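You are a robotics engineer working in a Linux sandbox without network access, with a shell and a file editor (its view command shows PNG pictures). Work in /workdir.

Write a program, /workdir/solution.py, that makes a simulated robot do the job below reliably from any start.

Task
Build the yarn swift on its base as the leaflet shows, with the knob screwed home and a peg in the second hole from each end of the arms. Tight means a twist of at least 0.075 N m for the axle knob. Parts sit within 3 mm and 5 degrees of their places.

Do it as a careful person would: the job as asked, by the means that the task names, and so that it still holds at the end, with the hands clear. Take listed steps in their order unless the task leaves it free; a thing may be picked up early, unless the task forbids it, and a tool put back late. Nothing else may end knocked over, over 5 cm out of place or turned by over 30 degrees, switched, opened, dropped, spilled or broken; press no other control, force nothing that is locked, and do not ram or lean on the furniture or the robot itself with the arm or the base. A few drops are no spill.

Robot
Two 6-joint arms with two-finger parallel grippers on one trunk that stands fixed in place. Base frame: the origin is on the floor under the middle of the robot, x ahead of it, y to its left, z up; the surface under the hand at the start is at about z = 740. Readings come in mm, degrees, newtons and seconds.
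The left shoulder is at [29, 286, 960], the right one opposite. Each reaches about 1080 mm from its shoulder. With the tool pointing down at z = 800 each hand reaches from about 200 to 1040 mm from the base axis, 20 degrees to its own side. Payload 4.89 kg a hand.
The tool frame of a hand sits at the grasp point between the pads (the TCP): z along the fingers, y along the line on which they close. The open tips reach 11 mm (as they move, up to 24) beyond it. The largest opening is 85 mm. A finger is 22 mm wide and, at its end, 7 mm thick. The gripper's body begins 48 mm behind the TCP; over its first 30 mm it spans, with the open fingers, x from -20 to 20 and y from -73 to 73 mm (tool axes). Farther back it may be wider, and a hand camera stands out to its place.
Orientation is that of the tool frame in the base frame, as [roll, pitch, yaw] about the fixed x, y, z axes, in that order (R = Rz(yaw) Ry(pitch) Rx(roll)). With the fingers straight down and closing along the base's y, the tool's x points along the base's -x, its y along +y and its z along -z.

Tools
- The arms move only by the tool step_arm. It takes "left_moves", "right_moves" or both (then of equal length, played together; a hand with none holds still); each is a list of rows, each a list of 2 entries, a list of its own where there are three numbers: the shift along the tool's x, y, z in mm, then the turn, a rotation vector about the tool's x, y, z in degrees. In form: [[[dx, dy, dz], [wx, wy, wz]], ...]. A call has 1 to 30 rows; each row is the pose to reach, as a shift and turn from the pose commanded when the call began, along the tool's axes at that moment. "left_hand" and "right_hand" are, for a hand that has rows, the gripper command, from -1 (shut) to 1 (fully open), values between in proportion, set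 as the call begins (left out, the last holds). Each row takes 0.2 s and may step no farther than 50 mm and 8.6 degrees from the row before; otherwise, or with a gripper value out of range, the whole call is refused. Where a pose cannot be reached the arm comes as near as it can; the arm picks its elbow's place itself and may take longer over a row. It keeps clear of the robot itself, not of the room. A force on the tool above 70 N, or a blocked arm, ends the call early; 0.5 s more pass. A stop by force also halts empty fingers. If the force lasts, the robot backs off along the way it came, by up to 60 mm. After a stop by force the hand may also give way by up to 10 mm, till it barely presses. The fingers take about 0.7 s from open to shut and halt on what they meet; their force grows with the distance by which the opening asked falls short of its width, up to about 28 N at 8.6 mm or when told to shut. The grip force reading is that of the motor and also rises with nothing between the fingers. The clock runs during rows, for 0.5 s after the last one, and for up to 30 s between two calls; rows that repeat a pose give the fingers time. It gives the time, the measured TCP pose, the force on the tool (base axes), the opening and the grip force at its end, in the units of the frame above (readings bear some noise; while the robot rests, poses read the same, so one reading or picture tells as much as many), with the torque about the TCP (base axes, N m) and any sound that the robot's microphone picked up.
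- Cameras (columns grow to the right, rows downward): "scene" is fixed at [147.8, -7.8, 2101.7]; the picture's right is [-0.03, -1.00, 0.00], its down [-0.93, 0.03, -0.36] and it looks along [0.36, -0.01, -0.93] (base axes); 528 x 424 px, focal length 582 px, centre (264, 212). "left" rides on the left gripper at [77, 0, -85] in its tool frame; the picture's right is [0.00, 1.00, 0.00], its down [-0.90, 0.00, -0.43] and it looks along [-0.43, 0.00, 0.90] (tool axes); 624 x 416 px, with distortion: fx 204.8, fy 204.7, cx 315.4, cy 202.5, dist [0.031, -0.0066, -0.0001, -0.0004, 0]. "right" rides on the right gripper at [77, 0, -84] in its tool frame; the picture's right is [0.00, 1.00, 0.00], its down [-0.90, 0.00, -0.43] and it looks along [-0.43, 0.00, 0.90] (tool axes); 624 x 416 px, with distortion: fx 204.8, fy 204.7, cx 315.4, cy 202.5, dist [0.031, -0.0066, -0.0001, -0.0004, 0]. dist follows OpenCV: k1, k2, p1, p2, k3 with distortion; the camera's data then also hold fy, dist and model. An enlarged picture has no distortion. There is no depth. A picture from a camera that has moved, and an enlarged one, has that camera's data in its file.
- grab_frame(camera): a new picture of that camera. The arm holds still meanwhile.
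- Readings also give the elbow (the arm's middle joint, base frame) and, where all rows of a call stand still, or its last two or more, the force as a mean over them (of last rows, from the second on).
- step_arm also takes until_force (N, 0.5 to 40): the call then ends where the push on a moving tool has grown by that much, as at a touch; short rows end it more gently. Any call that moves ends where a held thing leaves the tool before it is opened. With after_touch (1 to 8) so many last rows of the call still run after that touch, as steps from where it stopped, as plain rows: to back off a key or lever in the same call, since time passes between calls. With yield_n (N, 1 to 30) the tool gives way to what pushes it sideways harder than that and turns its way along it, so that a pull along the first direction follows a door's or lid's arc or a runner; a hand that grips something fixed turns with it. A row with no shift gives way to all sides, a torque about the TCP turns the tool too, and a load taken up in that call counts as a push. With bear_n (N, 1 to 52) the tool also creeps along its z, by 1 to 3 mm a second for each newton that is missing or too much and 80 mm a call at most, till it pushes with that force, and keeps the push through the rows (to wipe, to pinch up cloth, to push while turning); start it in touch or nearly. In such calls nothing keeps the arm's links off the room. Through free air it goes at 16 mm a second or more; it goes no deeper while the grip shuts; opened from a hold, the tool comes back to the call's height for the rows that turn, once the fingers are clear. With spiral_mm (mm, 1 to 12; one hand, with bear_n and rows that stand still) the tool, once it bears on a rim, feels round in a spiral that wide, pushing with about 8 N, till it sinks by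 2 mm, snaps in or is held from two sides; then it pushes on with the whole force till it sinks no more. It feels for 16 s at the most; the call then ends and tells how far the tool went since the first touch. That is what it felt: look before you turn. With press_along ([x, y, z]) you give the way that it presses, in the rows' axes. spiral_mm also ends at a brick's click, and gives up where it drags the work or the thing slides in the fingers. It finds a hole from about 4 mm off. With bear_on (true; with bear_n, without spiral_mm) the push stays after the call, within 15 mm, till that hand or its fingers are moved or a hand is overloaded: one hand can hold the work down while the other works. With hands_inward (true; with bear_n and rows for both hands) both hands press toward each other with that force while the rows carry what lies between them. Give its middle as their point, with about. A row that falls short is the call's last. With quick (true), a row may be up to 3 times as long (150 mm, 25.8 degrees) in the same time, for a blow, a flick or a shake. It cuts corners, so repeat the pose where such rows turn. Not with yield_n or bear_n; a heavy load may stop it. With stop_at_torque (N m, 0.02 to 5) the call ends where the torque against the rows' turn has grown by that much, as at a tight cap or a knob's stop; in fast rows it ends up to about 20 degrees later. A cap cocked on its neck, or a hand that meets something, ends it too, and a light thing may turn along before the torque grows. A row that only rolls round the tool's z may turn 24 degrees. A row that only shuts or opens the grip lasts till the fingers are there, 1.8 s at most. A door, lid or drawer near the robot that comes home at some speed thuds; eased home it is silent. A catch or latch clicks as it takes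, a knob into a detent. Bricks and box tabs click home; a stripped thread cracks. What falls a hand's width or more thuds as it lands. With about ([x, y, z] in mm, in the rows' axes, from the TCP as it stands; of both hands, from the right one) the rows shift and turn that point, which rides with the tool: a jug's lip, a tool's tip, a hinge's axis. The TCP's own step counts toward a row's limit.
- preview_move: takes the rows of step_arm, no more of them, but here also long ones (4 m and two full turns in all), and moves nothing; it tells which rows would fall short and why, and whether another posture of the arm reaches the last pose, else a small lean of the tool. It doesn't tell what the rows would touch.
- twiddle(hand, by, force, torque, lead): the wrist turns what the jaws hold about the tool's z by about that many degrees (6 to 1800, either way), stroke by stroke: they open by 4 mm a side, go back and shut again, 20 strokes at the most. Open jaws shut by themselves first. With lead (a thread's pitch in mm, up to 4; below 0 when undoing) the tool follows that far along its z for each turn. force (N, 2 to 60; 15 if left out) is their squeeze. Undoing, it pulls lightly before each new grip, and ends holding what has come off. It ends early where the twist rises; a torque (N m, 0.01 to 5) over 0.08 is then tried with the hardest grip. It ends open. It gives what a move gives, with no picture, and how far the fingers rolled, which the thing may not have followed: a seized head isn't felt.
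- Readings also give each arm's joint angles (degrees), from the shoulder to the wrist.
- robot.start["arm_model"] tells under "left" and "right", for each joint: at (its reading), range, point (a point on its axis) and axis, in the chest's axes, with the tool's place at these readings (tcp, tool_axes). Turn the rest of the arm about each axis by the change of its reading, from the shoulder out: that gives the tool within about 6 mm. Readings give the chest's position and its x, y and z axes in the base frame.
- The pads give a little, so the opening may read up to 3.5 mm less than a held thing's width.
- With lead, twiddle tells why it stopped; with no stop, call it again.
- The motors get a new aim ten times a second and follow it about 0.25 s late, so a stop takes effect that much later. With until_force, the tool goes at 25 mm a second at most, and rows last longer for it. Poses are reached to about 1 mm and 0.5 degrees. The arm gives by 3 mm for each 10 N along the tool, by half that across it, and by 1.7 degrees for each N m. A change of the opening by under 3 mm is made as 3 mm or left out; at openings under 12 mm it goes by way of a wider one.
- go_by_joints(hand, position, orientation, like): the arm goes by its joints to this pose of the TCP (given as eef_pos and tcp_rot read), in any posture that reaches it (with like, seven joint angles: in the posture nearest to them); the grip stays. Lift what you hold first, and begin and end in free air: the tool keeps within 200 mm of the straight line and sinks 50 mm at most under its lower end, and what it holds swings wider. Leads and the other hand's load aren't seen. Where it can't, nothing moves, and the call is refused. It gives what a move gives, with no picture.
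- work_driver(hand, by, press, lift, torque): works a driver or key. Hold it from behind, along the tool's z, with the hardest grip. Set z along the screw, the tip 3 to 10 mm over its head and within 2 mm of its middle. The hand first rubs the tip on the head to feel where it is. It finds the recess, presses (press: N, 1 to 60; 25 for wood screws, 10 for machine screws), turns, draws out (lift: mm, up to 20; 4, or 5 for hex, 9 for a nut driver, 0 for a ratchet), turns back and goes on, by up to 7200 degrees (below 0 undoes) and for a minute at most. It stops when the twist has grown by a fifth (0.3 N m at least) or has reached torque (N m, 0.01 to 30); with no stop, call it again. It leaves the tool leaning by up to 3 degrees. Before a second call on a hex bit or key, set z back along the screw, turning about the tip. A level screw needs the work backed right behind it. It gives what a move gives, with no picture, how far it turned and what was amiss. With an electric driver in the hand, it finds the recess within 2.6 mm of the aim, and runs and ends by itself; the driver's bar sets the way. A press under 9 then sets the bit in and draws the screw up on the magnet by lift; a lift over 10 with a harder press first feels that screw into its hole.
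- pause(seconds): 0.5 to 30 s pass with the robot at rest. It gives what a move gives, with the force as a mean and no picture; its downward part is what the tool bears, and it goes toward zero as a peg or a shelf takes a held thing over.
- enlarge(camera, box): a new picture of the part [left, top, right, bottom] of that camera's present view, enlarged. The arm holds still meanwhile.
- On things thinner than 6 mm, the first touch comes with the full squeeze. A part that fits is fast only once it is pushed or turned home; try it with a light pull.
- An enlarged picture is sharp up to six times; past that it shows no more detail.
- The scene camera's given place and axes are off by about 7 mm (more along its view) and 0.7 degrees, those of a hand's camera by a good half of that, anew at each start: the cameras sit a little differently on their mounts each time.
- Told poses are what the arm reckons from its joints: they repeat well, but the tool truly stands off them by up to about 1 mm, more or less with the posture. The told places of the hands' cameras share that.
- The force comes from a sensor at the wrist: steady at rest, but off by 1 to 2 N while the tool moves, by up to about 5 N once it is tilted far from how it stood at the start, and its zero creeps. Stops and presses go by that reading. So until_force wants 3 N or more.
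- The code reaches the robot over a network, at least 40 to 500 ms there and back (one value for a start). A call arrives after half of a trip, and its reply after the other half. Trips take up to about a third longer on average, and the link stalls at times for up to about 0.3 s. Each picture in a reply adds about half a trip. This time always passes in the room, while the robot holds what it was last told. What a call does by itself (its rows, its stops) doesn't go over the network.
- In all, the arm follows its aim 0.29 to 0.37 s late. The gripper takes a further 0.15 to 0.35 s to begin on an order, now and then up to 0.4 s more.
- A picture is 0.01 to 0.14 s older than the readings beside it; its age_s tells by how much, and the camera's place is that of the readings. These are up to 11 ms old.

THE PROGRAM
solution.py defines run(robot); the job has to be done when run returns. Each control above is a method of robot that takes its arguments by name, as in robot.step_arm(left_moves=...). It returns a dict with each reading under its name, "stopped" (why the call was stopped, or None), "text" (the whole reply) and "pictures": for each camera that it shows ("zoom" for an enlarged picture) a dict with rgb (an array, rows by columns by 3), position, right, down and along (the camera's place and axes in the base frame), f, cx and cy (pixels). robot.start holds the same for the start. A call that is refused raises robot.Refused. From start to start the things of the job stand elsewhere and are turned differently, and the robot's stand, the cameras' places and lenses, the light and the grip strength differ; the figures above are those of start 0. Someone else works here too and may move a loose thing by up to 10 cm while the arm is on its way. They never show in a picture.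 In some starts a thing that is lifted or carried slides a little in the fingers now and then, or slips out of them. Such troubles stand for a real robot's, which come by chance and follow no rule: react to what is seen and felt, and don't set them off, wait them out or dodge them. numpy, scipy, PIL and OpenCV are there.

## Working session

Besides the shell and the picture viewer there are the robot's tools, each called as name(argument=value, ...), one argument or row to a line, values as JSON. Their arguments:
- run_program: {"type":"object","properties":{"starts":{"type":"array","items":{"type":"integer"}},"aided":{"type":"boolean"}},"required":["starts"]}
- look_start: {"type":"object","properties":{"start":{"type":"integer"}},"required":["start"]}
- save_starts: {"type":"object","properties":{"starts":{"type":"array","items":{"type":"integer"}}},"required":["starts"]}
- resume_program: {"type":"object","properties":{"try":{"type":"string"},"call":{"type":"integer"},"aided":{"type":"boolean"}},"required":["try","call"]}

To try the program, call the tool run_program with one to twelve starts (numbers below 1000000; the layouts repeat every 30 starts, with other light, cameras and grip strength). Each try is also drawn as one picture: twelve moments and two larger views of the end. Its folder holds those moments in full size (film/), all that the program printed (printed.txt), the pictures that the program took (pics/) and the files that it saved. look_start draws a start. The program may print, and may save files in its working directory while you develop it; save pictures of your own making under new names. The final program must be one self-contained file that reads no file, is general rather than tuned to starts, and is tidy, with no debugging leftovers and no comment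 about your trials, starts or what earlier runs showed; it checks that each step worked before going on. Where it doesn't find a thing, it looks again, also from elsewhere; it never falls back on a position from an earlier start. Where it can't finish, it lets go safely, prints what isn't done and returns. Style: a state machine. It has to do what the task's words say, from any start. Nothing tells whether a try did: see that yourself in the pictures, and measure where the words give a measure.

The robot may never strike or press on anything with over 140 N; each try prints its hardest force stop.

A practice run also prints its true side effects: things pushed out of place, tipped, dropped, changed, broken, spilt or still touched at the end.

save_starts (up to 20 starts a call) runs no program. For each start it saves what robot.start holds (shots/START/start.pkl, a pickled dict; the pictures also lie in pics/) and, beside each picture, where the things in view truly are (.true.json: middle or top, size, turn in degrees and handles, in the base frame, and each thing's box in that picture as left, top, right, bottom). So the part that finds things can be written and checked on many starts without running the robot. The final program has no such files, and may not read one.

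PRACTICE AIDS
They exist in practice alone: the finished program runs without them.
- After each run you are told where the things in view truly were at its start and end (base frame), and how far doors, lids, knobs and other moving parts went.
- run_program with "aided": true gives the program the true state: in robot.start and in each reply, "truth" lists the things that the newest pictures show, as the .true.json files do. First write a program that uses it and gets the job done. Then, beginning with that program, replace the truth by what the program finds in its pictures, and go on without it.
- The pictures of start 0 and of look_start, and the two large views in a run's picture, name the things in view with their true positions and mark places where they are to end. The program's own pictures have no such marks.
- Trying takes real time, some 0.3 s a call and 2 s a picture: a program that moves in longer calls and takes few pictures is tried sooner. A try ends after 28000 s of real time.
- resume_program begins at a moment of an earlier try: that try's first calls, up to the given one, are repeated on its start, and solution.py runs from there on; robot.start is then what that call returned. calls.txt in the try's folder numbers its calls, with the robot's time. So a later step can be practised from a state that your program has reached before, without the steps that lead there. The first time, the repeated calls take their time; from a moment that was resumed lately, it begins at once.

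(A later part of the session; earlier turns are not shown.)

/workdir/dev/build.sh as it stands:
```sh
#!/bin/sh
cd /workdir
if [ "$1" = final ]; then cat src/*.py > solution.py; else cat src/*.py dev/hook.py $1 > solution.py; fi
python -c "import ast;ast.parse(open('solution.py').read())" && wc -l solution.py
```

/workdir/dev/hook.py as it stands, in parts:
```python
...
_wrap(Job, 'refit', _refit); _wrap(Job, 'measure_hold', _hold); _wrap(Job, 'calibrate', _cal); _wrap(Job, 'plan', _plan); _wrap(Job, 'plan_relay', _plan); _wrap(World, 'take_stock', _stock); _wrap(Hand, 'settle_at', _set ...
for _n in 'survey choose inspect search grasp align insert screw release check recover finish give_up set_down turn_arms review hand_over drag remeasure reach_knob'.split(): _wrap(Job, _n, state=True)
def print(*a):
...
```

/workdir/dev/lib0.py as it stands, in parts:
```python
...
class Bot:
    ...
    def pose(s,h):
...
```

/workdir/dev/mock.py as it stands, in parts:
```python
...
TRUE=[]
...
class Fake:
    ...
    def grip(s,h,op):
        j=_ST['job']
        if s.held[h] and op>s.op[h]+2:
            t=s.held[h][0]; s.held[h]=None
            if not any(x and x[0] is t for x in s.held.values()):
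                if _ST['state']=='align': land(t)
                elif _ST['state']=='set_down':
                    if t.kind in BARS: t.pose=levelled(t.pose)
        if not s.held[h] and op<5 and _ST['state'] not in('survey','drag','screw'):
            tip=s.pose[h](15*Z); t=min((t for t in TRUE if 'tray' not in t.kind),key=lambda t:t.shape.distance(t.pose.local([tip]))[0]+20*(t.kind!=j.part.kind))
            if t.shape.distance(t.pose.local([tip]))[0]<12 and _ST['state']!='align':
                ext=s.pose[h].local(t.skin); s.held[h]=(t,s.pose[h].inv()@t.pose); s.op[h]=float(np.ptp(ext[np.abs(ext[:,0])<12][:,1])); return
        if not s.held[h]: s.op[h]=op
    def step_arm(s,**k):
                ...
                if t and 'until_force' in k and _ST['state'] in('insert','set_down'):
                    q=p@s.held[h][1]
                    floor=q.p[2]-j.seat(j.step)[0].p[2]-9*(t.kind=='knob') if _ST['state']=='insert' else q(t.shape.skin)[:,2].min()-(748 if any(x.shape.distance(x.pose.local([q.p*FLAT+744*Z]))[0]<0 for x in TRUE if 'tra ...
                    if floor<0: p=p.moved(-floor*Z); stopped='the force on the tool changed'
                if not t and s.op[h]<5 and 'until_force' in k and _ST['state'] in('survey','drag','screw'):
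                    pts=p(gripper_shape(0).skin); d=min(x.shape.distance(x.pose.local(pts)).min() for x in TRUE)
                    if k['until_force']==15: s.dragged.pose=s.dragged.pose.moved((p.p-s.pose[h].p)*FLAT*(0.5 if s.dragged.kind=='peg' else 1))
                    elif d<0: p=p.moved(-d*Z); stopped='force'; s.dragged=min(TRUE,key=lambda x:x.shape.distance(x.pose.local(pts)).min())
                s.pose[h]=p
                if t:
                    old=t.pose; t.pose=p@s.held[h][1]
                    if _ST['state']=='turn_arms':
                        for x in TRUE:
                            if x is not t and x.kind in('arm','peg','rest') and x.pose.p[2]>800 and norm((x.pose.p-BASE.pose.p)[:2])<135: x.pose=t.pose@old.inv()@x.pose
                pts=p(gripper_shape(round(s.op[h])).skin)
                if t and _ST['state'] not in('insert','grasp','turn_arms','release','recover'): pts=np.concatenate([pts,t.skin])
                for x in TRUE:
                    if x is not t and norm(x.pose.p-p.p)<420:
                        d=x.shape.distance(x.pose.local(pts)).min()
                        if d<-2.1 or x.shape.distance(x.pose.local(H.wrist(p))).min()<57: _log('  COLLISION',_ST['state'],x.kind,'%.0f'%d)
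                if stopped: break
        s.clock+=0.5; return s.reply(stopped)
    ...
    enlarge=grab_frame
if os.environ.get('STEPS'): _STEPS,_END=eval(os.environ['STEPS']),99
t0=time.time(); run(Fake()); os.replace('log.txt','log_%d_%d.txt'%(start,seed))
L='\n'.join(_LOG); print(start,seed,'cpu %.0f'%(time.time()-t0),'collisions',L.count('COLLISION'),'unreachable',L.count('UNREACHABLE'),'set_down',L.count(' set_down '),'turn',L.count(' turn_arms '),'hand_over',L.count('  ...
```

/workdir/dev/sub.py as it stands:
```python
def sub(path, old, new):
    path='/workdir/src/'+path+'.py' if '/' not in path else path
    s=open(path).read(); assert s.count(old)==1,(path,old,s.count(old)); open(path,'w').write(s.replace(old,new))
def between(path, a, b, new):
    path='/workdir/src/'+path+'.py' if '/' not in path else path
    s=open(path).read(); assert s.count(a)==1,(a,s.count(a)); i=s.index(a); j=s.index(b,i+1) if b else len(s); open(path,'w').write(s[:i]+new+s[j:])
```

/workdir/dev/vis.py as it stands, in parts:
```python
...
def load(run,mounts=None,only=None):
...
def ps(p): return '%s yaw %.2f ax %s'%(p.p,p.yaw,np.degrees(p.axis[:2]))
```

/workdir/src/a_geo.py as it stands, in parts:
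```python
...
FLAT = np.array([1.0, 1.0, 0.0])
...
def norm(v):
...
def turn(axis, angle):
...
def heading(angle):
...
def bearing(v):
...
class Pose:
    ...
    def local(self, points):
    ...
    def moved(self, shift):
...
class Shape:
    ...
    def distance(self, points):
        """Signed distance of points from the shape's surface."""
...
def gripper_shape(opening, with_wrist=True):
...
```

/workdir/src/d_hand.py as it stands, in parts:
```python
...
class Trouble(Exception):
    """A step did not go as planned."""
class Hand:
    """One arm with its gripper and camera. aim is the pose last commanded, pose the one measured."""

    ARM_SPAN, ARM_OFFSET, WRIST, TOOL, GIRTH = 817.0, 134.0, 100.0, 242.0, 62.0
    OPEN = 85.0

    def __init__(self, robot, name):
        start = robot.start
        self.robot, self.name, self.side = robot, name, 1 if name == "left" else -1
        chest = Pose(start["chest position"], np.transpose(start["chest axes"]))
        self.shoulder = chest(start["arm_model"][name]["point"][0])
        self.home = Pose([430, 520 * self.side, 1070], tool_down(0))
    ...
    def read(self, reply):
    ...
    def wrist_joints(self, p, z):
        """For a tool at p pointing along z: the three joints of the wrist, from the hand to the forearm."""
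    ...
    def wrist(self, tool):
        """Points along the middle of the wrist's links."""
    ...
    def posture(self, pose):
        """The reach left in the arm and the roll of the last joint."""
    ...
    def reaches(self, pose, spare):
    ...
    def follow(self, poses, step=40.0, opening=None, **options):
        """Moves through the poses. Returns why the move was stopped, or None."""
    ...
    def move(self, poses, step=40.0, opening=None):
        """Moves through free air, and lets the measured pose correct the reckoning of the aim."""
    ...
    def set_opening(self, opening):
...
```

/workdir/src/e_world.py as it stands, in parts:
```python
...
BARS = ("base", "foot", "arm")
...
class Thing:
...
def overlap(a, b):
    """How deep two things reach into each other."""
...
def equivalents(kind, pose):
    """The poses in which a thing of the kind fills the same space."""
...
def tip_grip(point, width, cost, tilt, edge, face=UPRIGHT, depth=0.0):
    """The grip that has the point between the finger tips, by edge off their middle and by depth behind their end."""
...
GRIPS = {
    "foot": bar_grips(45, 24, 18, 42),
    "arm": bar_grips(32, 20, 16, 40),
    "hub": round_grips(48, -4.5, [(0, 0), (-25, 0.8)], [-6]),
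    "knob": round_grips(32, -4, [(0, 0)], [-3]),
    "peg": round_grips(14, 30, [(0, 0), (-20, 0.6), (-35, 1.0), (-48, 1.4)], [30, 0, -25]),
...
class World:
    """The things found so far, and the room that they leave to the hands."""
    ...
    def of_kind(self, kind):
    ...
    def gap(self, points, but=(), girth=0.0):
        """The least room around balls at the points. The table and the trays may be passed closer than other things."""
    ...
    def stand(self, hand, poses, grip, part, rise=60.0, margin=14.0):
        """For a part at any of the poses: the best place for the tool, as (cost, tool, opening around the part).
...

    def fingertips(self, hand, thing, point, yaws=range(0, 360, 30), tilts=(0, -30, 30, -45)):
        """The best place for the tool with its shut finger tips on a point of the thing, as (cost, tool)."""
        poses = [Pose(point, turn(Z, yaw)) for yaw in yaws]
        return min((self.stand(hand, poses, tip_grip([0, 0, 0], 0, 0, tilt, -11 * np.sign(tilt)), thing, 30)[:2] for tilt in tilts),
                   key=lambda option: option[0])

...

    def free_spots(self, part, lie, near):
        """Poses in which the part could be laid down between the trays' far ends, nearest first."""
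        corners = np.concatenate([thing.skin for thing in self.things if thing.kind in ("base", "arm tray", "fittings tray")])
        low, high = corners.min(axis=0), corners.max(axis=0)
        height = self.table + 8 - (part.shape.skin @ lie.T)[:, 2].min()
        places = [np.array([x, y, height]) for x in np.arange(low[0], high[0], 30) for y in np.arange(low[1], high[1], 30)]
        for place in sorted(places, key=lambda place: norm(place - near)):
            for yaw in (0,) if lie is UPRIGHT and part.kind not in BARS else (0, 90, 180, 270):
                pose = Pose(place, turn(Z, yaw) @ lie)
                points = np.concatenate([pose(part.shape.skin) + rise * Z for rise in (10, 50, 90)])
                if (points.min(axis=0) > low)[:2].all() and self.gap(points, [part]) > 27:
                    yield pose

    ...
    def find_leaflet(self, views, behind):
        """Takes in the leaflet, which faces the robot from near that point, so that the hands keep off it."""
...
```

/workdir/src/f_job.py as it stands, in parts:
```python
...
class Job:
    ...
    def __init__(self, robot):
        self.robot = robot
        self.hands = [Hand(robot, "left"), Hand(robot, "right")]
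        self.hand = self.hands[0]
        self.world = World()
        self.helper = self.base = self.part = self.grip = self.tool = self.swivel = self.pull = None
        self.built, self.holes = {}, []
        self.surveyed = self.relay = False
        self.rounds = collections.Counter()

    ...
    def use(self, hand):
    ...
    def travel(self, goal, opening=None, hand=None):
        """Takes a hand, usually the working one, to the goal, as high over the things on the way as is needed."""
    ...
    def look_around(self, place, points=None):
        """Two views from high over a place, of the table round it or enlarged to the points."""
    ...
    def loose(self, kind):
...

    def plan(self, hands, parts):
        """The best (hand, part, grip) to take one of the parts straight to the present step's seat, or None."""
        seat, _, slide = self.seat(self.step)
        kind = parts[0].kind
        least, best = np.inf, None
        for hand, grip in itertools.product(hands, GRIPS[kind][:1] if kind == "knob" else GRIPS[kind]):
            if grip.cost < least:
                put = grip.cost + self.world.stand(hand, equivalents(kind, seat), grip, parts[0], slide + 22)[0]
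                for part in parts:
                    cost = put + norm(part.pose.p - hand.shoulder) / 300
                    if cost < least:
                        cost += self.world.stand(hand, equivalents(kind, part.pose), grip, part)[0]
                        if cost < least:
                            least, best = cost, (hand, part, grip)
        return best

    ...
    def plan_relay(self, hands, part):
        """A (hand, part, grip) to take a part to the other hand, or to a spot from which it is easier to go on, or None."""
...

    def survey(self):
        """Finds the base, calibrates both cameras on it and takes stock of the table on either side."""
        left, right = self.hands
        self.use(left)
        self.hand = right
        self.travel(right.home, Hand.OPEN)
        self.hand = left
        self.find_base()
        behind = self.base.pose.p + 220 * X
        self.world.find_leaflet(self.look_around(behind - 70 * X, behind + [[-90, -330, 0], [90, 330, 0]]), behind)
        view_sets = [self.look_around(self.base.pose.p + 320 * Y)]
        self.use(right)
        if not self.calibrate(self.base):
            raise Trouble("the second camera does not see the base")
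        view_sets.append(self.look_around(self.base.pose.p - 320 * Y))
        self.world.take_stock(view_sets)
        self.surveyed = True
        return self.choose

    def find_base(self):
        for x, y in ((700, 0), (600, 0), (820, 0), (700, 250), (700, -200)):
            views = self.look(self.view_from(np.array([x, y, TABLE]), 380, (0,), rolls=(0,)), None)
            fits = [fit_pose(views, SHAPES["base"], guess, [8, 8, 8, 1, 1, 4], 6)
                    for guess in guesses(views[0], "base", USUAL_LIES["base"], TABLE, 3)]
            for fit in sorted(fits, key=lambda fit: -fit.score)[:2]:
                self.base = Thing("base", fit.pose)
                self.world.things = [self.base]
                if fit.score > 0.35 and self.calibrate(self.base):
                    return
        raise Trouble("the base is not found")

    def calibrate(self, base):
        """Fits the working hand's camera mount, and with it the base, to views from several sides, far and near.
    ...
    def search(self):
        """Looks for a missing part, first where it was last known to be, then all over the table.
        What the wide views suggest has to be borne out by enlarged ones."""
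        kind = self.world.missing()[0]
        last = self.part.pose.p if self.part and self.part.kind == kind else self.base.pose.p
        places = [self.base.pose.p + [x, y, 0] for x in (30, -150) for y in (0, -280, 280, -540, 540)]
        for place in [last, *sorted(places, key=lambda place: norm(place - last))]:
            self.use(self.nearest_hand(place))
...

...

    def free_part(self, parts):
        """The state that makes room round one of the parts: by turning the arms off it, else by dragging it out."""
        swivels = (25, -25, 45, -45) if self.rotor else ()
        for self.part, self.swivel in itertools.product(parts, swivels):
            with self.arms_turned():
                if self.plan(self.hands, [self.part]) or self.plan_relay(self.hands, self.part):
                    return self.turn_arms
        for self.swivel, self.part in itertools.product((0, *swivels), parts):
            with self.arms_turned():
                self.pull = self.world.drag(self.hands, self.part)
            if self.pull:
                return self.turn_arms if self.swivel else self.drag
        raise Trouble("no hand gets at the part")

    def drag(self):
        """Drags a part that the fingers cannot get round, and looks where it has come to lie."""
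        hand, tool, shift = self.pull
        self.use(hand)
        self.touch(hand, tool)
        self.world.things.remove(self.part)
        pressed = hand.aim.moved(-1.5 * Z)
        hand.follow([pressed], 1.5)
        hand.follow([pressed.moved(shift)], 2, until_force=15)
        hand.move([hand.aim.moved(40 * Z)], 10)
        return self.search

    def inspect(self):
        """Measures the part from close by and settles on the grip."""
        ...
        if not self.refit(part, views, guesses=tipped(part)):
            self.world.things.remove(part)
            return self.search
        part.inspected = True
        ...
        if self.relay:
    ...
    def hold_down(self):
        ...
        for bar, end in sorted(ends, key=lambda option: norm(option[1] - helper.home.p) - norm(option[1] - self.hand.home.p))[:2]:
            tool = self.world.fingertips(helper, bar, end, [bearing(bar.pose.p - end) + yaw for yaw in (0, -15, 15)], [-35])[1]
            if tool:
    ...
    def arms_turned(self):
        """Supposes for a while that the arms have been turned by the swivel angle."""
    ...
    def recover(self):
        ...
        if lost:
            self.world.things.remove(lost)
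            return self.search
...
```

```bash
cd /workdir; sed -n 74,140p runs/021_start70/log.txt | cut -c1-250; sed -n 79,113p runs/021_start73/log.txt | cut -c1-330
```

```text
[153 339s] == upper arm choose left pic 51
[153 339s] == upper arm inspect left pic 51
[157 345s]   refit arm True s0.65 n956 [0.65, 0.65, 0.55, 0.55, 0.45, 0.19, 0.65, 0.65, 0.55, 0.55, 0.45, 0.19, 0.65, 0.65, 0.55, 0.55, 0.45, 0.18, 0.65, 0.65, 0.55, 0.55, 0.45, 0.19, 0.65, 0.65, 0.55, 0.55, 0.45, 0.19] [786.24 339.89 758.54] y178.8 
[157 345s]   plan left arm [786.24 339.89 758.54] y178.8 ax[ 0. -0.]v grip 18
[157 345s] == upper arm grasp left pic 53
[159 349s]   refit arm True s0.58 n235  [786.16 339.89 758.64] y178.8 ax[ 0.1 -0. ]v d [-0.08  0.    0.11] T[ 0.2 -2.1  0.6] y-1.0 t180
[160 352s]   . step_arm {'until_force': 7} [826.5, 338.9, 775.5] F [0.9, 0.1, 0.1] T [-0.02, 0.12, -0.02] op 51.1  
[164 358s]   hold s0.63/0.65 [40.64 -1.12 17.74] d [ 0.16 -1.12  0.86] [-0.02 -0.24  0.03] alt [-0.18 -1.18  1.54] [ 0.05 -0.46  0.06] T[ 0.3 -1.4 -0.1] y-1.0 t180
[164 358s] == upper arm align left pic 55
[165 361s]   . step_arm {} [817.7, 247.4, 863.6] F [0.2, 0.2, -0.4] T [-0.04, 0.05, -0.03] op 0.0 stopped in row 6 (left hand): the held thing left the tool;  
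[165 361s] PRINT upper arm: the left hand was stopped: stopped in row 6 (left hand): the held thing left the tool; the commanded pose is now the measured one
[165 361s] == upper arm recover left pic 55
[167 365s] == upper arm search left pic 55
[171 369s]   suspects arm [789.79 327.56 763.79] y-2.9 ax[ -2.9 -57.2]v; [790.09 358.55 764.46] y178.8 ax[ -0.9 -47.1]v; [784.24 358.85 763.71] y-1.3 ax[ -0.9 -47.4]v; [794.18 358.27 761.58] y-2.7 ax[ 2.6 53.5] TRUTH [([803.0, 0.0, 809.0], -45.0, 0),
[175 404s]   refit arm True s0.65 n660 [0.67, 0.65, 0.62, 0.59, 0.48, 0.24, 0.67, 0.65, 0.62, 0.59, 0.48, 0.24, 0.67, 0.65, 0.61, 0.59, 0.48, 0.24, 0.67, 0.65, 0.62, 0.59, 0.48, 0.24, 0.67, 0.65, 0.61, 0.59, 0.48, 0.24] [789.79 327.42 764.17] y-2.8 a
[175 404s] == upper arm choose left pic 59
[175 404s] == upper arm inspect left pic 59
[179 409s]   refit arm True s0.57 n716 [0.58, 0.57, 0.51, 0.5, 0.44, 0.19, 0.58, 0.57, 0.5, 0.5, 0.44, 0.19, 0.57, 0.57, 0.51, 0.5, 0.44, 0.19, 0.58, 0.57, 0.51, 0.5, 0.44, 0.19, 0.58, 0.57, 0.51, 0.5, 0.44, 0.19] [789.74 327.7  763.96] y-2.9 ax[ -2.
[179 409s]   plan left arm [789.74 327.7  763.96] y-2.9 ax[ -2.9 -57.2]v grip 36
[179 409s] == upper arm grasp left pic 61
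[181 413s]   refit arm True s0.82 n100  [789.38 327.88 763.96] y-2.9 ax[ -2.9 -57.2]v d [-0.35  0.18  0.01] T[ 0.4 -1.1 -0. ] y-3.0 t90
[182 416s]   . step_arm {'until_force': 7} [829.8, 325.9, 787.6] F [0.6, -0.3, -0.2] T [0.04, 0.11, -0.01] op 38.1  
[186 422s]   hold s0.80/0.82 [40.6  -1.27 23.99] d [ 0.02 -1.27  0.37] [-0.1  -0.18 -0.19] alt [-0.35 -1.27  1.64] [-0.25 -0.24 -0.19] T[ 0.1 -1.6 -0.8] y-3.0 t90
[186 422s] == upper arm hand_over left pic 63
[188 429s]   hold s0.65/0.72 [39.81 -1.37 29.81] d [-0.79 -0.1   5.82] [ 0.37 -0.41 -0.14] alt [-0.79 -0.1   5.82] [ 0.37 -0.41 -0.14] T[ 2.  -5.  -4.2] y-150.0 t135
[190 438s]   . step_arm {'until_force': 8} [754.2, 2.4, 950.5] F [-0.5, -0.5, 0.0] T [0.04, -0.08, -0.02] op 58.5  
[197 452s]   hold s0.60/0.63 [39.53  0.09 18.37] d [0.03 0.09 1.19] [-0.01 -0.28  0.81] alt [-0.39  0.04  2.03] [-0.03 -0.5   0.94] T[ 0.5 -1.   0.5] y-151.0 t135
[197 452s] == upper arm align right pic 65
[202 464s]   refit base True s0.71 n272  [802.58   0.61 751.89] y90.0 ax[0.  0.1] d [ 0.01  1.84 -0.25] T[-0.4  0.6 -0.1] y-90.0 t0
[202 464s]   refit arm True s0.65 n711  [803.38   0.8  809.29] y134.9 ax[-0.2  0.1] d [-0.24  0.43  0.15] T[0.4 0.8 0.3] y-45.0 t0
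[204 466s]   hold s0.62/0.62 [39.17  0.07 18.94] d [-0.36 -0.02  0.56] [-0.01 -0.19  0.02] alt [-0.61 -0.01  0.85] [-0.06 -0.15  0.04] T[-0.   0.7  0.4] y45.0 t180
[206 470s]   settle x2 goal [774.87 -27.08 864.39] miss [-0.27 -0.02  0.31] [0.12 0.17 0.1 ] slack/roll [ 98.53 153.92]
[206 470s] == upper arm insert right pic 68
[207 473s]   . step_arm {'until_force': 5} [775.1, -27.1, 828.1] F [0.5, -0.8, 1.3] T [0.1, 0.11, 0.0] op 31.8 stopped in row 11 (right hand): the force on the tool change 
[207 473s] == upper arm release right pic 68
[210 478s] == upper arm check right pic 68
[214 483s]   refit arm True s0.74 n812 [0.74, 0.74, 0.64, 0.64, 0.5, 0.27] [802.81   0.55 809.26] y-135.0 ax[-0. -0.]v d [ 0.23 -0.17  0.64] T[-0.2  0.6  0.3] y-45.0 t0
[214 483s] == knob choose right pic 70
[214 483s] == knob inspect right pic 70
[218 489s]   refit knob False s0.41 n212 [0.37, 0.41, 0.37, 0.39, 0.36, 0.34, 0.35] [ 677.07 -381.17  757.86] y-0.1 ax[0. 0.] d [ 0.08  0.19 -0.62] T[-15.9 -83.2  -0.1] y-81.0 t0
[218 489s] == knob search right pic 72
[222 497s]   suspects knob [ 693.51 -298.08  759.33] y0.1 ax[-3.7 -0.9] TRUTH [([693.0, -298.0, 758.0], -81.0, 0)]
[226 507s]   refit knob True s0.69 n210 [0.7, 0.69, 0.7, 0.69, 0.7, 0.68, 0.7, 0.69, 0.69, 0.69] [ 692.84 -298.04  758.84] y2.0 ax[-0. -0.] d [-0.67  0.04 -0.49] T[-0.2 -0.   0.8] y-81.0 t0
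[226 507s] == knob choose right pic 76
[226 507s] == knob inspect right pic 76
[230 513s]   refit knob True s0.83 n210 [0.83, 0.83, 0.83, 0.83, 0.83, 0.83, 0.83, 0.83, 0.83, 0.83] [ 692.79 -298.11  758.28] y-0.9 ax[ 0. -0.] d [-0.05 -0.06 -0.56] T[-0.2 -0.1  0.3] y-81.0 t0
[230 513s]   plan right knob [ 692.79 -298.11  758.28] y-0.9 ax[ 0. -0.] grip 0
[230 513s] == knob grasp right pic 78
[232 516s]   refit knob True s0.83 n98  [ 692.82 -298.25  758.2 ] y-0.9 ax[-0. -0.] d [ 0.03 -0.14 -0.08] T[-0.2 -0.2  0.2] y-81.0 t0
[233 520s]   . step_arm {'until_force': 7} [692.5, -298.0, 777.7] F [0.5, -0.1, 0.4] T [0.03, 0.08, 0.01] op 51.1  
[237 525s]   hold s0.83/0.84 [-0.51 -0.34 19.7 ] d [-0.07 -0.34  0.2 ] [ 0.01 -0.1   0.  ] alt [-0.79 -0.35  1.12] [-0.03 -0.72  0.01] T[ 0.4 -0.5 -0. ] y-81.0 t0
[237 525s] == knob align right pic 80
[241 531s]   refit base True s0.70 n283  [803.13   0.22 751.68] y90.0 ax[-0.1  0. ] d [ 0.55 -0.39 -0.21] T[ 0.1  0.2 -0.3] y-90.0 t0
[243 533s]   hold s0.82/0.83 [-0.6  -0.34 19.86] d [-0.09 -0.01  0.16] [ 0.01 -0.05 -0.  ] alt [-0.57  0.01  0.76] [ 0.01 -0.43  0.  ] T[ 0.5 -0.6  0.2] y-50.0 t0
[246 539s]   settle x3 goal [802.44   0.3  865.48] miss [-0.04 -0.3  -0.48] [-0.03  0.1   0.  ] slack/roll [59.06 -4.66]
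[246 539s] == knob insert right pic 83
[247 541s]   . step_arm {'until_force': 5} [802.3, -0.1, 857.3] F [0.0, -0.3, 0.7] T [0.07, -0.02, 0.0] op 31.1 stopped in row 4 (right hand): the force on the tool changed 
[247 541s] == knob screw right pic 83
[251 552s]   . step_arm {'until_force': 4} [801.1, 113.1, 790.0] F [2.0, -1.4, 0.2] T [0.05, 0.16, -0.14] op 0.0 stopped in row 19 (left hand): the force on the tool changed 
[252 554s]   . step_arm {'bear_n': 12.0, 'bear_on': True, 'press_along': [0.5721458734455162, -0.0014314343333071688, 0.820150626711348]} [801.0, 113.2, 789.9] F [-1.2, -1.6, 12.2] T [0.03, 0.26, -0.13] op 0.0  
[253 625s]   . twiddle {'hand': 'right', 'by': 1080, 'force': 15, 'torque': 0.12, 'lead': np.float64(1.25)} [802.4, 0.2, 854.7] F [-0.1, -0.4, -0.3] T [0.07, -0.02, 0.0] op 47.7  ['fingers rolled: 1060.0', 'strokes: 7']
[254 693s]   . twiddle {'hand': 'right', 'by': 1080, 'force': 15, 'torque': 0.12, 'lead': np.float64(1.25)} [802.2, 0.2, 852.2] F [0.0, -0.7, -0.5] T [0.13, 0.0, 0.0] op 47.7  ['fingers rolled: 900.0', 'strokes: 6']
[255 730s]   . twiddle {'hand': 'right', 'by': 1080, 'force': 15, 'torque': 0.12, 'lead': np.float64(1.25)} [802.7, 0.4, 852.3] F [-0.1, -0.2, -0.4] T [0.05, -0.02, 0.02] op 47.7 the twist at the wrist rose to the torque asked for ['fingers rolled: 1
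[257 736s] == knob release right pic 83
[260 741s] == knob check right pic 83
[264 748s]   refit knob True s0.82 n209 [0.82, 0.82] [802.05   0.66 829.53] y92.5 ax[0. 0.] d [-1.01  0.41 -0.09] T[ 0.1  0.7 -0.5] y-48.0 t0
[264 748s] == peg 1 remeasure right pic 85
[157 286s] == knob choose left pic 53
[158 291s] == knob inspect right pic 53
[162 297s]   refit knob True s0.79 n210 [0.79, 0.79, 0.79, 0.79, 0.78, 0.79, 0.79, 0.79, 0.79, 0.79] [ 657.37 -308.64  758.51] y-6.3 ax[-0. -0.] d [ 0.22 -0.88 -0.46] T[-0.6  0.4  0.5] y-176.0 t0
[162 297s]   plan left knob [725.64 -94.1  758.12] y0.0 ax[0. 0.] grip 0
[162 297s]   plan right knob [ 657.37 -308.64  758.51] y-6.3 ax[-0. -0.] grip 0
[162 297s] == knob grasp right pic 55
[164 303s]   refit knob True s0.81 n98  [ 658.05 -308.49  758.41] y-6.3 ax[-0.  0.] d [ 0.68  0.16 -0.09] T[0.1 0.5 0.4] y-176.0 t0
[165 306s]   . step_arm {'until_force': 7} [658.1, -308.3, 777.9] F [0.2, 0.5, -0.5] T [-0.08, 0.04, 0.02] op 50.0  
[169 312s]   hold s0.80/0.81 [ 0.16  0.54 19.97] d [0.28 0.54 0.48] [ 0.01 -0.05 -0.  ] alt [0.16 0.53 0.67] [ 0.06 -0.18 -0.  ] T[-0.6  0.3 -0.2] y-176.0 t1
[169 312s] == knob set_down right pic 57
[171 320s]   . step_arm {'until_force': 4} [726.2, -94.6, 769.9] F [0.1, 0.1, 0.3] T [0.0, 0.01, 0.02] op 31.6 stopped in row 11 (right hand): the force on the tool change 
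[174 324s] == knob choose right pic 57
[175 329s] == knob inspect left pic 57
[179 336s]   refit knob True s0.80 n208 [0.79, 0.8, 0.79, 0.8, 0.8, 0.8, 0.79, 0.8, 0.79, 0.8] [728.22 -94.39 750.07] y133.5 ax[0. 0.] d [2.65 0.02 0.13] T[ 2.2 -0.4  0.1] y-35.0 t0
[179 336s]   plan left knob [728.22 -94.39 750.07] y133.5 ax[0. 0.] grip 0
[179 336s] == knob grasp left pic 59
[181 338s]   refit knob True s0.82 n98  [728.18 -94.81 750.09] y133.5 ax[0.  0.1] d [-0.03 -0.42  0.02] T[ 2.2 -0.8  0.1] y-35.0 t0
[182 341s]   . step_arm {'until_force': 7} [727.5, -94.8, 768.6] F [0.4, 0.2, 0.6] T [-0.02, 0.08, 0.0] op 48.3  
[186 346s]   hold s0.76/0.79 [-0.85 -0.01 18.34] d [-0.82 -0.01 -0.36] [0.03 0.05 0.  ] alt [-1.92 -0.02  0.96] [ 0.11 -0.73 -0.  ] T[ 2.2 -0.4  0.8] y-35.0 t0
[186 346s] == knob align left pic 61
[190 351s]   refit base True s0.63 n258  [803.98  99.63 752.12] y89.6 ax[-0.1 -0.1] d [ 0.63 -1.3  -0.06] T[ 2.  -0.4  0.1] y-90.0 t0
[192 353s]   hold s0.80/0.81 [-1.08 -0.06 18.53] d [-0.23 -0.04  0.19] [ 0.02 -0.01  0.  ] alt [-0.94 -0.03  1.13] [ 0.04 -0.37  0.  ] T[ 2.2 -0.1 -0. ] y12.0 t0
[195 358s]   settle x3 goal [803.15 100.22 864.65] miss [ 0.05 -0.02 -0.15] [ 0.05  0.17 -0.16] slack/roll [102.25  25.5 ]
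[195 358s] == knob insert left pic 64
[196 360s]   . step_arm {'until_force': 5} [803.5, 99.6, 856.6] F [-0.2, 0.4, 1.6] T [-0.12, -0.02, -0.01] op 31.6 stopped in row 4 (left hand): the force on the tool changed  
[196 360s] == knob screw left pic 64
[200 371s]   . step_arm {'until_force': 4} [802.7, -13.9, 789.9] F [2.7, -0.2, 1.4] T [-0.05, 0.44, 0.29] op 0.0 stopped in row 20 (right hand): the force on the tool change 
[201 373s]   . step_arm {'bear_n': 12.0, 'bear_on': True, 'press_along': [0.5721458734455163, 0.0014314343333071133, 0.8201506267113481]} [802.6, -14.0, 789.8] F [0.0, -0.2, 12.3] T [-0.06, 0.54, 0.28] op 0.0  
[202 441s]   . twiddle {'hand': 'left', 'by': 1080, 'force': 15, 'torque': 0.12, 'lead': np.float64(1.25)} [803.0, 100.4, 853.5] F [0.5, 0.3, 0.6] T [-0.04, 0.08, 0.01] op 47.6  ['fingers rolled: 1030.0', 'strokes: 7']
[203 508s]   . twiddle {'hand': 'left', 'by': 1080, 'force': 15, 'torque': 0.12, 'lead': np.float64(1.25)} [803.1, 100.1, 852.7] F [0.6, 0.2, 1.0] T [-0.01, 0.08, -0.01] op 47.6  ['fingers rolled: 900.0', 'strokes: 6']
[204 546s]   . twiddle {'hand': 'left', 'by': 1080, 'force': 15, 'torque': 0.12, 'lead': np.float64(1.25)} [801.7, 100.9, 852.1] F [0.8, 0.2, 1.0] T [-0.05, 0.11, -0.01] op 47.3 the twist at the wrist rose to the torque asked for ['fingers rolled: 201.0', 'strokes: 4']
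[206 552s] == knob release left pic 64
[209 556s] == knob check left pic 64
[213 560s]   refit knob True s0.80 n209 [0.8, 0.8] [804.26 100.26 831.23] y92.7 ax[-0.  0.] d [0.36 0.7  1.11] T[2.3 0.3 1.2] y18.0 t0
[213 560s] == peg 1 remeasure left pic 66
```

```bash
cd /workdir; sed -n 177,194p runs/021_start64/log.txt | cut -c1-260; grep -h -o "\['.*'\]" runs/021*/log.txt | sed 's/[0-9.]\+/N/g' | sort | uniq -c | sort -rn | head; cat dev/vis.py; ls runs/021_start64 runs/021_start64/film; grep -n "^332\|^ *332" runs/021_start64/calls.txt | cut -c1-300
```

```text
[311 816s] == yarn rest 1 choose right pic 100
[311 816s] == yarn rest 1 inspect right pic 100
[315 825s]   refit rest True s0.74 n375 [0.73, 0.74, 0.73, 0.74, 0.73, 0.74, 0.73, 0.74, 0.73, 0.74] [ 648.3  -209.29  756.01] y-0.6 ax[-0.  0.] d [-0.12 -0.21 -1.3 ] T[-0.7  0.7  1. ] y10.0 t0
[315 825s]   plan right rest [ 648.3  -209.29  756.01] y-0.6 ax[-0.  0.] grip 3
[315 825s] == yarn rest 1 grasp right pic 102
[317 830s]   refit rest True s0.78 n158  [ 647.31 -209.69  755.53] y-0.6 ax[ 0. -0.] d [-0.98 -0.4  -0.48] T[-1.7  0.3  0.5] y10.0 t0
[318 834s]   . step_arm {'until_force': 7} [636.7, -211.0, 776.4] F [-1.3, -0.2, 0.1] T [0.0, -0.19, -0.1] op 56.5  
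[322 840s]   hold s0.82/0.82 [ 6.08 -0.43 23.06] d [ 0.03 -0.43  0.26] [ 0.1  -0.13 -0.08] alt [-0.24 -0.43  0.63] [ 0.17 -0.27 -0.12] T[-1.2 -0.1  0.3] y10.0 t0
[322 840s] == yarn rest 1 align right pic 104
[326 848s]   refit peg True s0.79 n229  [794.06 190.84 858.6 ] y1.2 ax[ 0.1 -0.2] d [-0.06 -0.39  0.24] T[-0.9 -0.2  0.6] y-56.0 t0
[328 851s]   hold s0.79/0.79 [ 6.08 -0.44 23.13] d [-0.   -0.02  0.07] [ 0.04 -0.   -0.03] alt [-0.08 -0.04  0.16] [ 0.07 -0.02 -0.06] T[-1.5 -1.1  0.3] y68.0 t0
[331 858s]   settle x3 goal [789.04 180.86 946.44] miss [ 0.56 -0.36 -0.04] [ 0.09 -0.18  0.06] slack/roll [101.94 -30.95]
[331 858s] == yarn rest 1 insert right pic 107
[332 864s]   . step_arm {'until_force': 5} [789.1, 181.8, 846.4] F [-1.5, 0.0, 0.6] T [-0.03, -0.17, -0.17] op 38.0 stopped in row 27 (right hand): the force on the tool change ['the right forearm leant on something, up to 6 N']
[332 864s] == yarn rest 1 release right pic 107
[335 870s] == yarn rest 1 check right pic 107
[340 882s]   refit rest True s0.73 n255 [0.72, 0.73] [793.51 193.33 827.2 ] y1.2 ax[-0.  0.] d [-0.5   2.38  0.98] T[-1.5  1.3  1.2] y68.0 t0
[340 882s] == yarn rest 2 choose right pic 109
     21 ['fingers rolled: N', 'strokes: N']
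      1 ['the right forearm leant on something, up to N N']
      1 ['[N -N N] yN ax[-N  -N]']
      1 ['[N -N  N] yN ax[-N  -N]']
      1 ['[N  N N] y-N ax[-N   N]']
      1 ['[N   N  N] y-N ax[-N  N ]']
      1 ['[N    N N] y-N ax[-N    N]']
      1 ['[ N -N  N] yN ax[-N  -N]']
      1 ['[ N -N  N] y-N ax[-N   N]']
      1 ['[ N  -N  N] yN ax[-N -N]']
import sys,pickle,glob,time
sys.path.insert(0,'/workdir/dev')
from mont import mont
from PIL import Image
for f in sorted(glob.glob('/workdir/src/*.py')): exec(compile(open(f).read(),f,'exec'))
np.set_printoptions(precision=2,suppress=True,linewidth=200)
def load(run,mounts=None,only=None):
    S=pickle.load(open(glob.glob('/workdir/runs/%s*/shots.pkl'%run)[0],'rb'))
    mounts=mounts or {'left':Pose(),'right':Pose()}
    V=[]
    for i,s in enumerate(S):
        if s['hand']=='scene' or (only is not None and i not in only): V.append(None);continue
        if 'jpg' in s: s['rgb']=cv2.imdecode(s['jpg'],1)
        v=View(s,Pose(*s['pose']),s.get('opening',85),Pose(*s['mount']) if 'mount' in s else mounts[s['hand']],np.array(s.get('cast',np.zeros(2))));v.tool=Pose(*s['pose']);v.s=s;v.tag=s['tag'];v.truth=s.get('truth');v.hand=s['hand']
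        V.append(v)
    return V,mounts
def overlay(v,items,k=2,crop=None,others=()):
    im=cv2.resize(np.clip(v.rgb,0,255).astype(np.uint8),None,fx=k,fy=k,interpolation=cv2.INTER_CUBIC)
    allp=[]
    for shape,pose in items:
        s=EdgeSearch(v,shape,pose,1.5,others)
        if not len(s.points): continue
        g,w=s.misfit(pose,0.3)
        for p,ww in zip((s.pixels+0.5)*k-0.5,w):
            cv2.circle(im,(int(round(p[0]*16)),int(round(p[1]*16))),20,(0,255,0) if ww>0.4 else (255,0,0),-1,cv2.LINE_AA,4);allp.append(p)
    im=Image.fromarray(im)
    if crop is not None:
        P,w,h=crop;c=(v.project(np.array(P,float))+0.5)*k
        im=im.crop((int(c[0]-w/2),int(c[1]-h/2),int(c[0]+w/2),int(c[1]+h/2)))
    return im
def ps(p): return '%s yaw %.2f ax %s'%(p.p,p.yaw,np.degrees(p.axis[:2]))
runs/021_start64:
calls.txt
film
film.png
log.txt
pics
printed.txt
shots.pkl
solution.py

runs/021_start64/film:
00_0s.png
01_29s.png
02_69s.png
03_95s.png
04_155s.png
05_225s.png
06_281s.png
07_401s.png
08_611s.png
09_757s.png
10_1042s.png
11_1121s.png
332:332 864.3 s step_arm
```

```bash
cd /workdir; cat > /tmp/t.py <<'E'
exec(open('dev/vis.py').read())
V,_=load('021_start64/../021_start64',only=[106])
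v=V[106]; print(v.tag, ps(v.tool))
S=pickle.load(open('shots/4/start.pkl','rb'))
class R: start=S
h=Hand(R,'right')
tool=Pose([789.1,181.8,846.4],v.tool.R)
print(tool.axis, h.wrist_joints(tool.p,tool.axis), h.shoulder)
W=World(); W.things=[Thing(k,Pose(p,R_)) for k,p,R_ in v.s['world']]
for t in W.things:
    d=t.shape.distance(t.pose.local(h.wrist(tool))); 
    if d.min()<150: print(t.kind,t.pose.p,d.round(0))
for j in S['arm_model']['right']['point']: print(np.round(j))
print(S['arm_model']['right']['axis'],S['arm_model']['right']['at'],S['arm_model']['right']['tcp'])
E
python /tmp/t.py
```

```text
yarn rest 1/align [789.33 181.16 957.54] yaw -116.25 ax [16.79 34.68]
[ 0.29  0.61 -0.74] (array([ 718.2 ,   35.34, 1025.53]), array([644.14,   0.74, 967.92]), array([ 700.86, -120.67,  967.92])) [  60.1 -420.   959.9]
arm [701.65  99.66 810.01] [210. 189. 169. 149. 149. 152. 158. 167. 178. 190. 204.]
peg [793.97   8.07 859.43] [133. 132. 140. 154. 154. 147. 144. 144. 147. 153. 162.]
peg [608.96   8.11 859.04] [154. 122.  90.  61.  61.  71.  85. 102. 121. 141. 161.]
[  60. -420.    0.]
[  21. -288.    0.]
[  21. -288.    0.]
[ 113. -397.  421.]
[ 482. -290.  346.]
[ 447. -168.  346.]
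[ 543. -140.  246.]
[[0.0, 0.0, 1.0], [-0.2802, 0.96, 0.0], [0.0, 0.0, 0.0], [-0.2802, 0.96, 0.0], [0.2802, -0.96, 0.0], [-0.96, -0.2802, 0.0], [0.0, 0.0, -1.0]] [16.27, 7.74, 0.0, 93.33, 101.07, 90.0, 16.28] [542.7, -139.5, 103.8]
```

```bash
cd /workdir; cat >> /tmp/t.py <<'E'
peg=[t for t in W.of_kind('peg') if norm(t.pose.p[:2]-[794,190])<9][0]
seat=Pose(peg.pose.p*FLAT+826*Z)
part=[t for t in W.of_kind('rest') if norm(t.pose.p[:2]-[648,-209])<9][0]
for name in('right','left'):
  h=Hand(R,name)
  for g in GRIPS['rest'][:8]:
    c,tool,op=W.stand(h,equivalents('rest',seat),g,part,117)
    print(name,g.cost,round(c,2),tool and (tool.axis,round(W.gap(h.wrist(tool),[part],62),1),np.array(h.posture(tool))),[round(W.stand(h,equivalents('rest',p.pose),g,p)[0],2) for p in W.of_kind('rest')])
E
python /tmp/t.py | tail -16
```

```text
right 0 inf None [0.5, 0.5, 0.5, 0.56]
right 0.3 inf None [0.5, 0.5, 0.5, 0.73]
right 0.6 3.02 (array([ 0.  ,  0.67, -0.74]), np.float64(54.8), array([ 66.73, 118.32])) [0.7, 0.7, 0.74, 0.75]
right 0.9 2.55 (array([ 0.17,  0.65, -0.74]), np.float64(22.8), array([ 95.08, -43.16])) [0.7, 0.7, 0.7, 0.95]
right 3 inf None [inf, inf, inf, inf]
right 3 inf None [inf, inf, inf, inf]
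right 3 inf None [inf, inf, inf, inf]
right 3 inf None [inf, inf, inf, inf]
left 0 inf None [0.62, 0.74, 0.81, 1.21]
left 0.3 inf None [0.5, 0.53, 0.71, 0.58]
left 0.6 2.43 (array([-0.33, -0.58, -0.74]), np.float64(166.9), array([ 84.81, -47.98])) [0.97, 0.91, 1.14, 1.24]
left 0.9 2.47 (array([ 0.65,  0.17, -0.74]), np.float64(4.5), array([279.89, -21.96])) [0.7, 0.7, 0.92, np.float64(1.09)]
left 3 inf None [inf, inf, inf, inf]
left 3 inf None [inf, inf, inf, inf]
left 3 inf None [inf, inf, inf, inf]
left 3 inf None [inf, inf, inf, inf]
```

```bash
cd /workdir; cp -r src /tmp/src_021; cat > /tmp/e.py <<'E'
exec(open('dev/sub.py').read())
sub('d_hand','242.0, 62.0','242.0, 70.0')
between('e_world','    def fingertips(self','    def free_spots','''    def fingertips(self, hand, thing, point, yaws, tilt=0.0):
        """The best place for the tool with its shut finger tips at a point on or beside the thing, or None."""
        poses = [Pose(point, turn(Z, yaw)) for yaw in yaws]
        return self.stand(hand, poses, tip_grip([0, 0, 0], 0, 0, tilt, -11 * np.sign(tilt)), thing, 45)[1]

    def pushes(self, part):
        """Ways to push a part, as (heading, start of the finger tips, their shift, the part after it), roomiest first.
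        A round part is pushed through its middle; a long one slantwise at an end, which swings that end out."""
        pose, skin = part.pose, part.skin
        ways = [(angle, 0) for angle in range(0, 360, 30)]
        if part.kind in (*BARS, "peg"):
            along = bearing(pose.axis if part.kind == "peg" else pose.R[:, 0])
            ways = [(along + end, veer) for end in (0, 180) for veer in (-50, 50)]
        pushes = []
        for angle, veer in ways:
            lever, shift = heading(angle) * ((skin - pose.p) @ heading(angle)).min(), 42 * heading(angle + veer)
            spin = 0.75 * np.cross(lever, shift) / (lever @ lever)
            after = Thing(part.kind, Pose(pose.p + shift - np.cross(spin, lever), turn(spin, np.degrees(1)) @ pose.R))
            start = (pose.p + lever - 15 * heading(angle + veer / 2 * -1)) * FLAT + (skin[:, 2].min() + 4) * Z
            pushes.append((angle, start, shift, after))
        return sorted(pushes, key=lambda push: -self.gap(push[3].skin + 5 * Z, [part]))

    def push(self, hands, part):
        """A (hand, tool, shift, the part after it) by which the finger tips push a part to where it can be taken, or None."""
        fallback = None
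        for (angle, start, shift, after), hand in itertools.product(self.pushes(part), hands):
            tool = self.fingertips(hand, part, start, [angle, angle + 180])
            if tool and self.gap(tool.moved(shift)(gripper_shape(0).skin), [part]) > 2 and hand.reaches(tool.moved(shift + 45 * Z), 5):
                fallback = fallback or (hand, tool, shift, after)
                if any(self.stand(hand, equivalents(part.kind, after.pose), grip, part)[1] for grip in GRIPS[part.kind]):
                    return hand, tool, shift, after
        return fallback

''')
sub('e_world','heading(angle + veer / 2 * -1)','heading(angle - veer / 2)')
between('f_job','    def free_part(self','    def inspect(self','''    def free_part(self, parts):
        """The state that makes room round one of the parts: by turning the arms off it, else by pushing it out."""
        swivels = (25, -25, 45, -45) if self.rotor else ()
        for self.part, self.swivel in itertools.product(parts, swivels):
            with self.arms_turned():
                if self.plan(self.hands, [self.part]) or self.plan_relay(self.hands, self.part):
                    return self.turn_arms
        for self.swivel, self.part in itertools.product((0, *swivels), parts):
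            with self.arms_turned():
                self.shove = self.world.push(sorted(self.hands, key=lambda hand: norm(self.part.pose.p - hand.shoulder)), self.part)
            if self.shove:
                return self.turn_arms if self.swivel else self.push
        raise Trouble("no hand gets at the part")

    def push(self):
        """Pushes out a part that the fingers cannot get round. It and the parts that it meets are then looked for."""
        hand, tool, shift, after = self.shove
        self.use(hand)
        self.travel(tool.moved(45 * Z), 0)
        hand.set_opening(0)
        if not hand.follow([tool, tool], 5, until_force=5):
            hand.follow([tool.moved(shift)], 3, until_force=12)
        hand.move([hand.aim.moved(45 * Z)], 10)
        self.forget([part for kind in GRIPS for part in self.loose(kind) if part is self.part or overlap(part, after) > -3])
        return self.search

''')
sub('f_job','self.swivel = self.pull = None','self.swivel = self.shove = None')
sub('f_job','''    def plan(self, hands, parts):''','''    def forget(self, parts):
        self.world.things = [thing for thing in self.world.things if thing not in parts]

    def plan(self, hands, parts):''')
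sub('f_job','''[bearing(bar.pose.p - end) + yaw for yaw in (0, -15, 15)], [-35])[1]''','''[bearing(bar.pose.p - end) + yaw for yaw in (0, -15, 15)], -35)''')
between('f_job','    def survey(self):','    def find_base(self):','''    def survey(self):
        """Finds the base and the leaflet behind it, and calibrates both cameras on the base."""
        left, right = self.hands
        self.use(left)
        self.travel(right.home, Hand.OPEN, right)
        self.find_base()
        behind = self.base.pose.p + 220 * X
        self.world.find_leaflet(self.look_around(behind - 70 * X, behind + [[-90, -330, 0], [90, 330, 0]]), behind)
        self.use(right)
        if not self.calibrate(self.base):
            raise Trouble("the second camera does not see the base")
        self.surveyed = True
        return self.take_stock

    def take_stock(self):
        """Looks over the table on either side of the base for the loose parts, as if none were known."""
        view_sets = []
        for hand in reversed(self.hands):
            self.use(hand)
            view_sets.append(self.look_around(self.base.pose.p + 320 * hand.side * Y))
        self.forget([part for kind in GRIPS for part in self.loose(kind)])
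        self.world.take_stock(view_sets)
        return self.choose

''')
sub('f_job','last = self.part.pose.p if self.part and self.part.kind == kind else self.base.pose.p','last = (self.part or self.base).pose.p')
sub('f_job','''                    return self.choose
        return self.give_up
''','''                    return self.choose
        return self.take_stock if self.rounds[self.step, "take_stock"] < 2 else self.give_up
''')
sub('f_job','''            self.world.things.remove(part)
            return self.search''','''            self.forget([part])
            return self.search''')
sub('f_job','self.world.things.remove(lost)','self.forget([lost])')
sub('dev/hook.py',"hand_over drag remeasure","hand_over push take_stock remeasure")
s=open('dev/mock.py').read()
s=s.replace("not in('survey','drag','screw')","not in('survey','push','screw')").replace("in('survey','drag','screw'):\n                    pts","in('survey','screw'):\n                    pts").replace("'drag',L.count(' drag ')","'push',L.count(' push ')")
s=s.replace("""                s.pose[h]=p
""","""                if k.get('until_force')==12:
                    x=min((x for x in TRUE if x.kind==j.part.kind),key=lambda x:norm(x.pose.p-j.shove[3].pose.p)); x.pose=j.shove[3].pose
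                s.pose[h]=p
""").replace("if x is not t and norm(x.pose.p-p.p)<420:","if x is not t and norm(x.pose.p-p.p)<420 and not(_ST['state']=='push' and x.kind==j.part.kind):")
s=s.replace("if os.environ.get('STEPS')","""if os.environ.get('PUT'): exec(os.environ['PUT'])
if os.environ.get('STEPS')""")
open('dev/mock.py','w').write(s)
E
python /tmp/e.py; dev/build.sh dev/x_drop.py; STEPS='{}' PUT='[t for t in TRUE if t.kind=="foot"][0].pose=Pose([676,244,760],turn(Z,8))' python dev/mock.py 0 0; head -24 /tmp/mock/log_0_0.txt | cut -c1-200
```

```text
1878 solution.py
upper arm: the part is not seen in its place
Not done: upper arm, knob, peg 1, peg 2, peg 3, peg 4, yarn rest 1, yarn rest 2, yarn rest 3, yarn rest 4
0 0 cpu 43 collisions 0 unreachable 0 set_down 0 turn 0 hand_over 0 push 1
[0 0s] == cross foot survey left pic 0
[17 23s]   . step_arm {'until_force': 4} [652.0, 30.0, 787.88] F [0, 0, 0] T [0, 0, 0] op 0.0 force 
[18 25s]   calibrate True [0.75, 0.75] [652. -50. 752.] y-90.0 ax[0. 0.] [0. 0. 0.] [0. 0. 0.] cast [0. 0.]
[22 28s]   leaflet ['[867. -90. 740.] y-0.4 ax[-49.6   0.4]']
[37 54s]   . step_arm {'until_force': 4} [652.0, -130.0, 787.88] F [0, 0, 0] T [0, 0, 0] op 0.0 force 
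[38 56s]   calibrate True [0.75, 0.75] [652. -50. 752.] y-90.0 ax[0. 0.] [0. 0. 0.] [0. 0. 0.] cast [0. 0.]
[38 56s] == cross foot take_stock right pic 13
[47 66s]   stock foot [676. 244. 760.] y8.0 ax[0. 0.]; arm [647. 288. 758.] y5.0 ax[0. 0.]; arm [641. 351. 758.] y5.0 ax[ 0. -0.]v; hub [ 502. -303.  765.] y-44.0 ax[0. 0.]; knob [ 522. -423.  758.] y
[47 66s] == cross foot choose left pic 17
[47 66s] == cross foot inspect left pic 17
[51 69s]   refit foot True s0.75 n200 [0.75, 0.75, 0.75, 0.75, 0.75, 0.75, 0.75, 0.75, 0.75, 0.75] [676. 244. 760.] y8.0 ax[0. 0.] d [0. 0. 0.] 
[51 69s] == cross foot choose left pic 19
[51 69s] == cross foot push left pic 19
[55 75s]   . step_arm {'until_force': 5} [819.08, 257.71, 775.88] F [0, 0, 0] T [0, 0, 0] op 0.0  
[56 79s]   . step_arm {'until_force': 12} [796.82, 222.09, 775.88] F [0, 0, 0] T [0, 0, 0] op 0.0  
[57 81s] == cross foot search left pic 19
[61 85s]   suspects foot [650.39 232.28 760.  ] y-2.6 ax[0. 0.] TRUTH []
[65 87s]   refit foot True s0.75 n200 [0.75, 0.75, 0.75, 0.75, 0.75, 0.75, 0.75, 0.75, 0.75, 0.75] [650.39 232.28 760.  ] y-2.6 ax[0. 0.] d [0. 0. 0.] 
[65 87s] == cross foot choose left pic 23
[65 87s] == cross foot search left pic 23
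[69 90s]   suspects arm [647. 288. 758.] y5.0 ax[0. 0.] TRUTH []
[73 93s]   refit arm True s0.75 n200 [0.75, 0.75, 0.1, 0.1, 0.75, 0.1, 0.75, 0.75, 0.1, 0.75, 0.1, 0.75, 0.75, 0.1, 0.75, 0.1, 0.75, 0.75, 0.1, 0.1, 0.75, 0.1, 0.75, 0.75, 0.1, 0.1, 0.75, 0.1] [647. 2
[73 93s] == cross foot choose left pic 27
[73 93s] == cross foot inspect left pic 27
```

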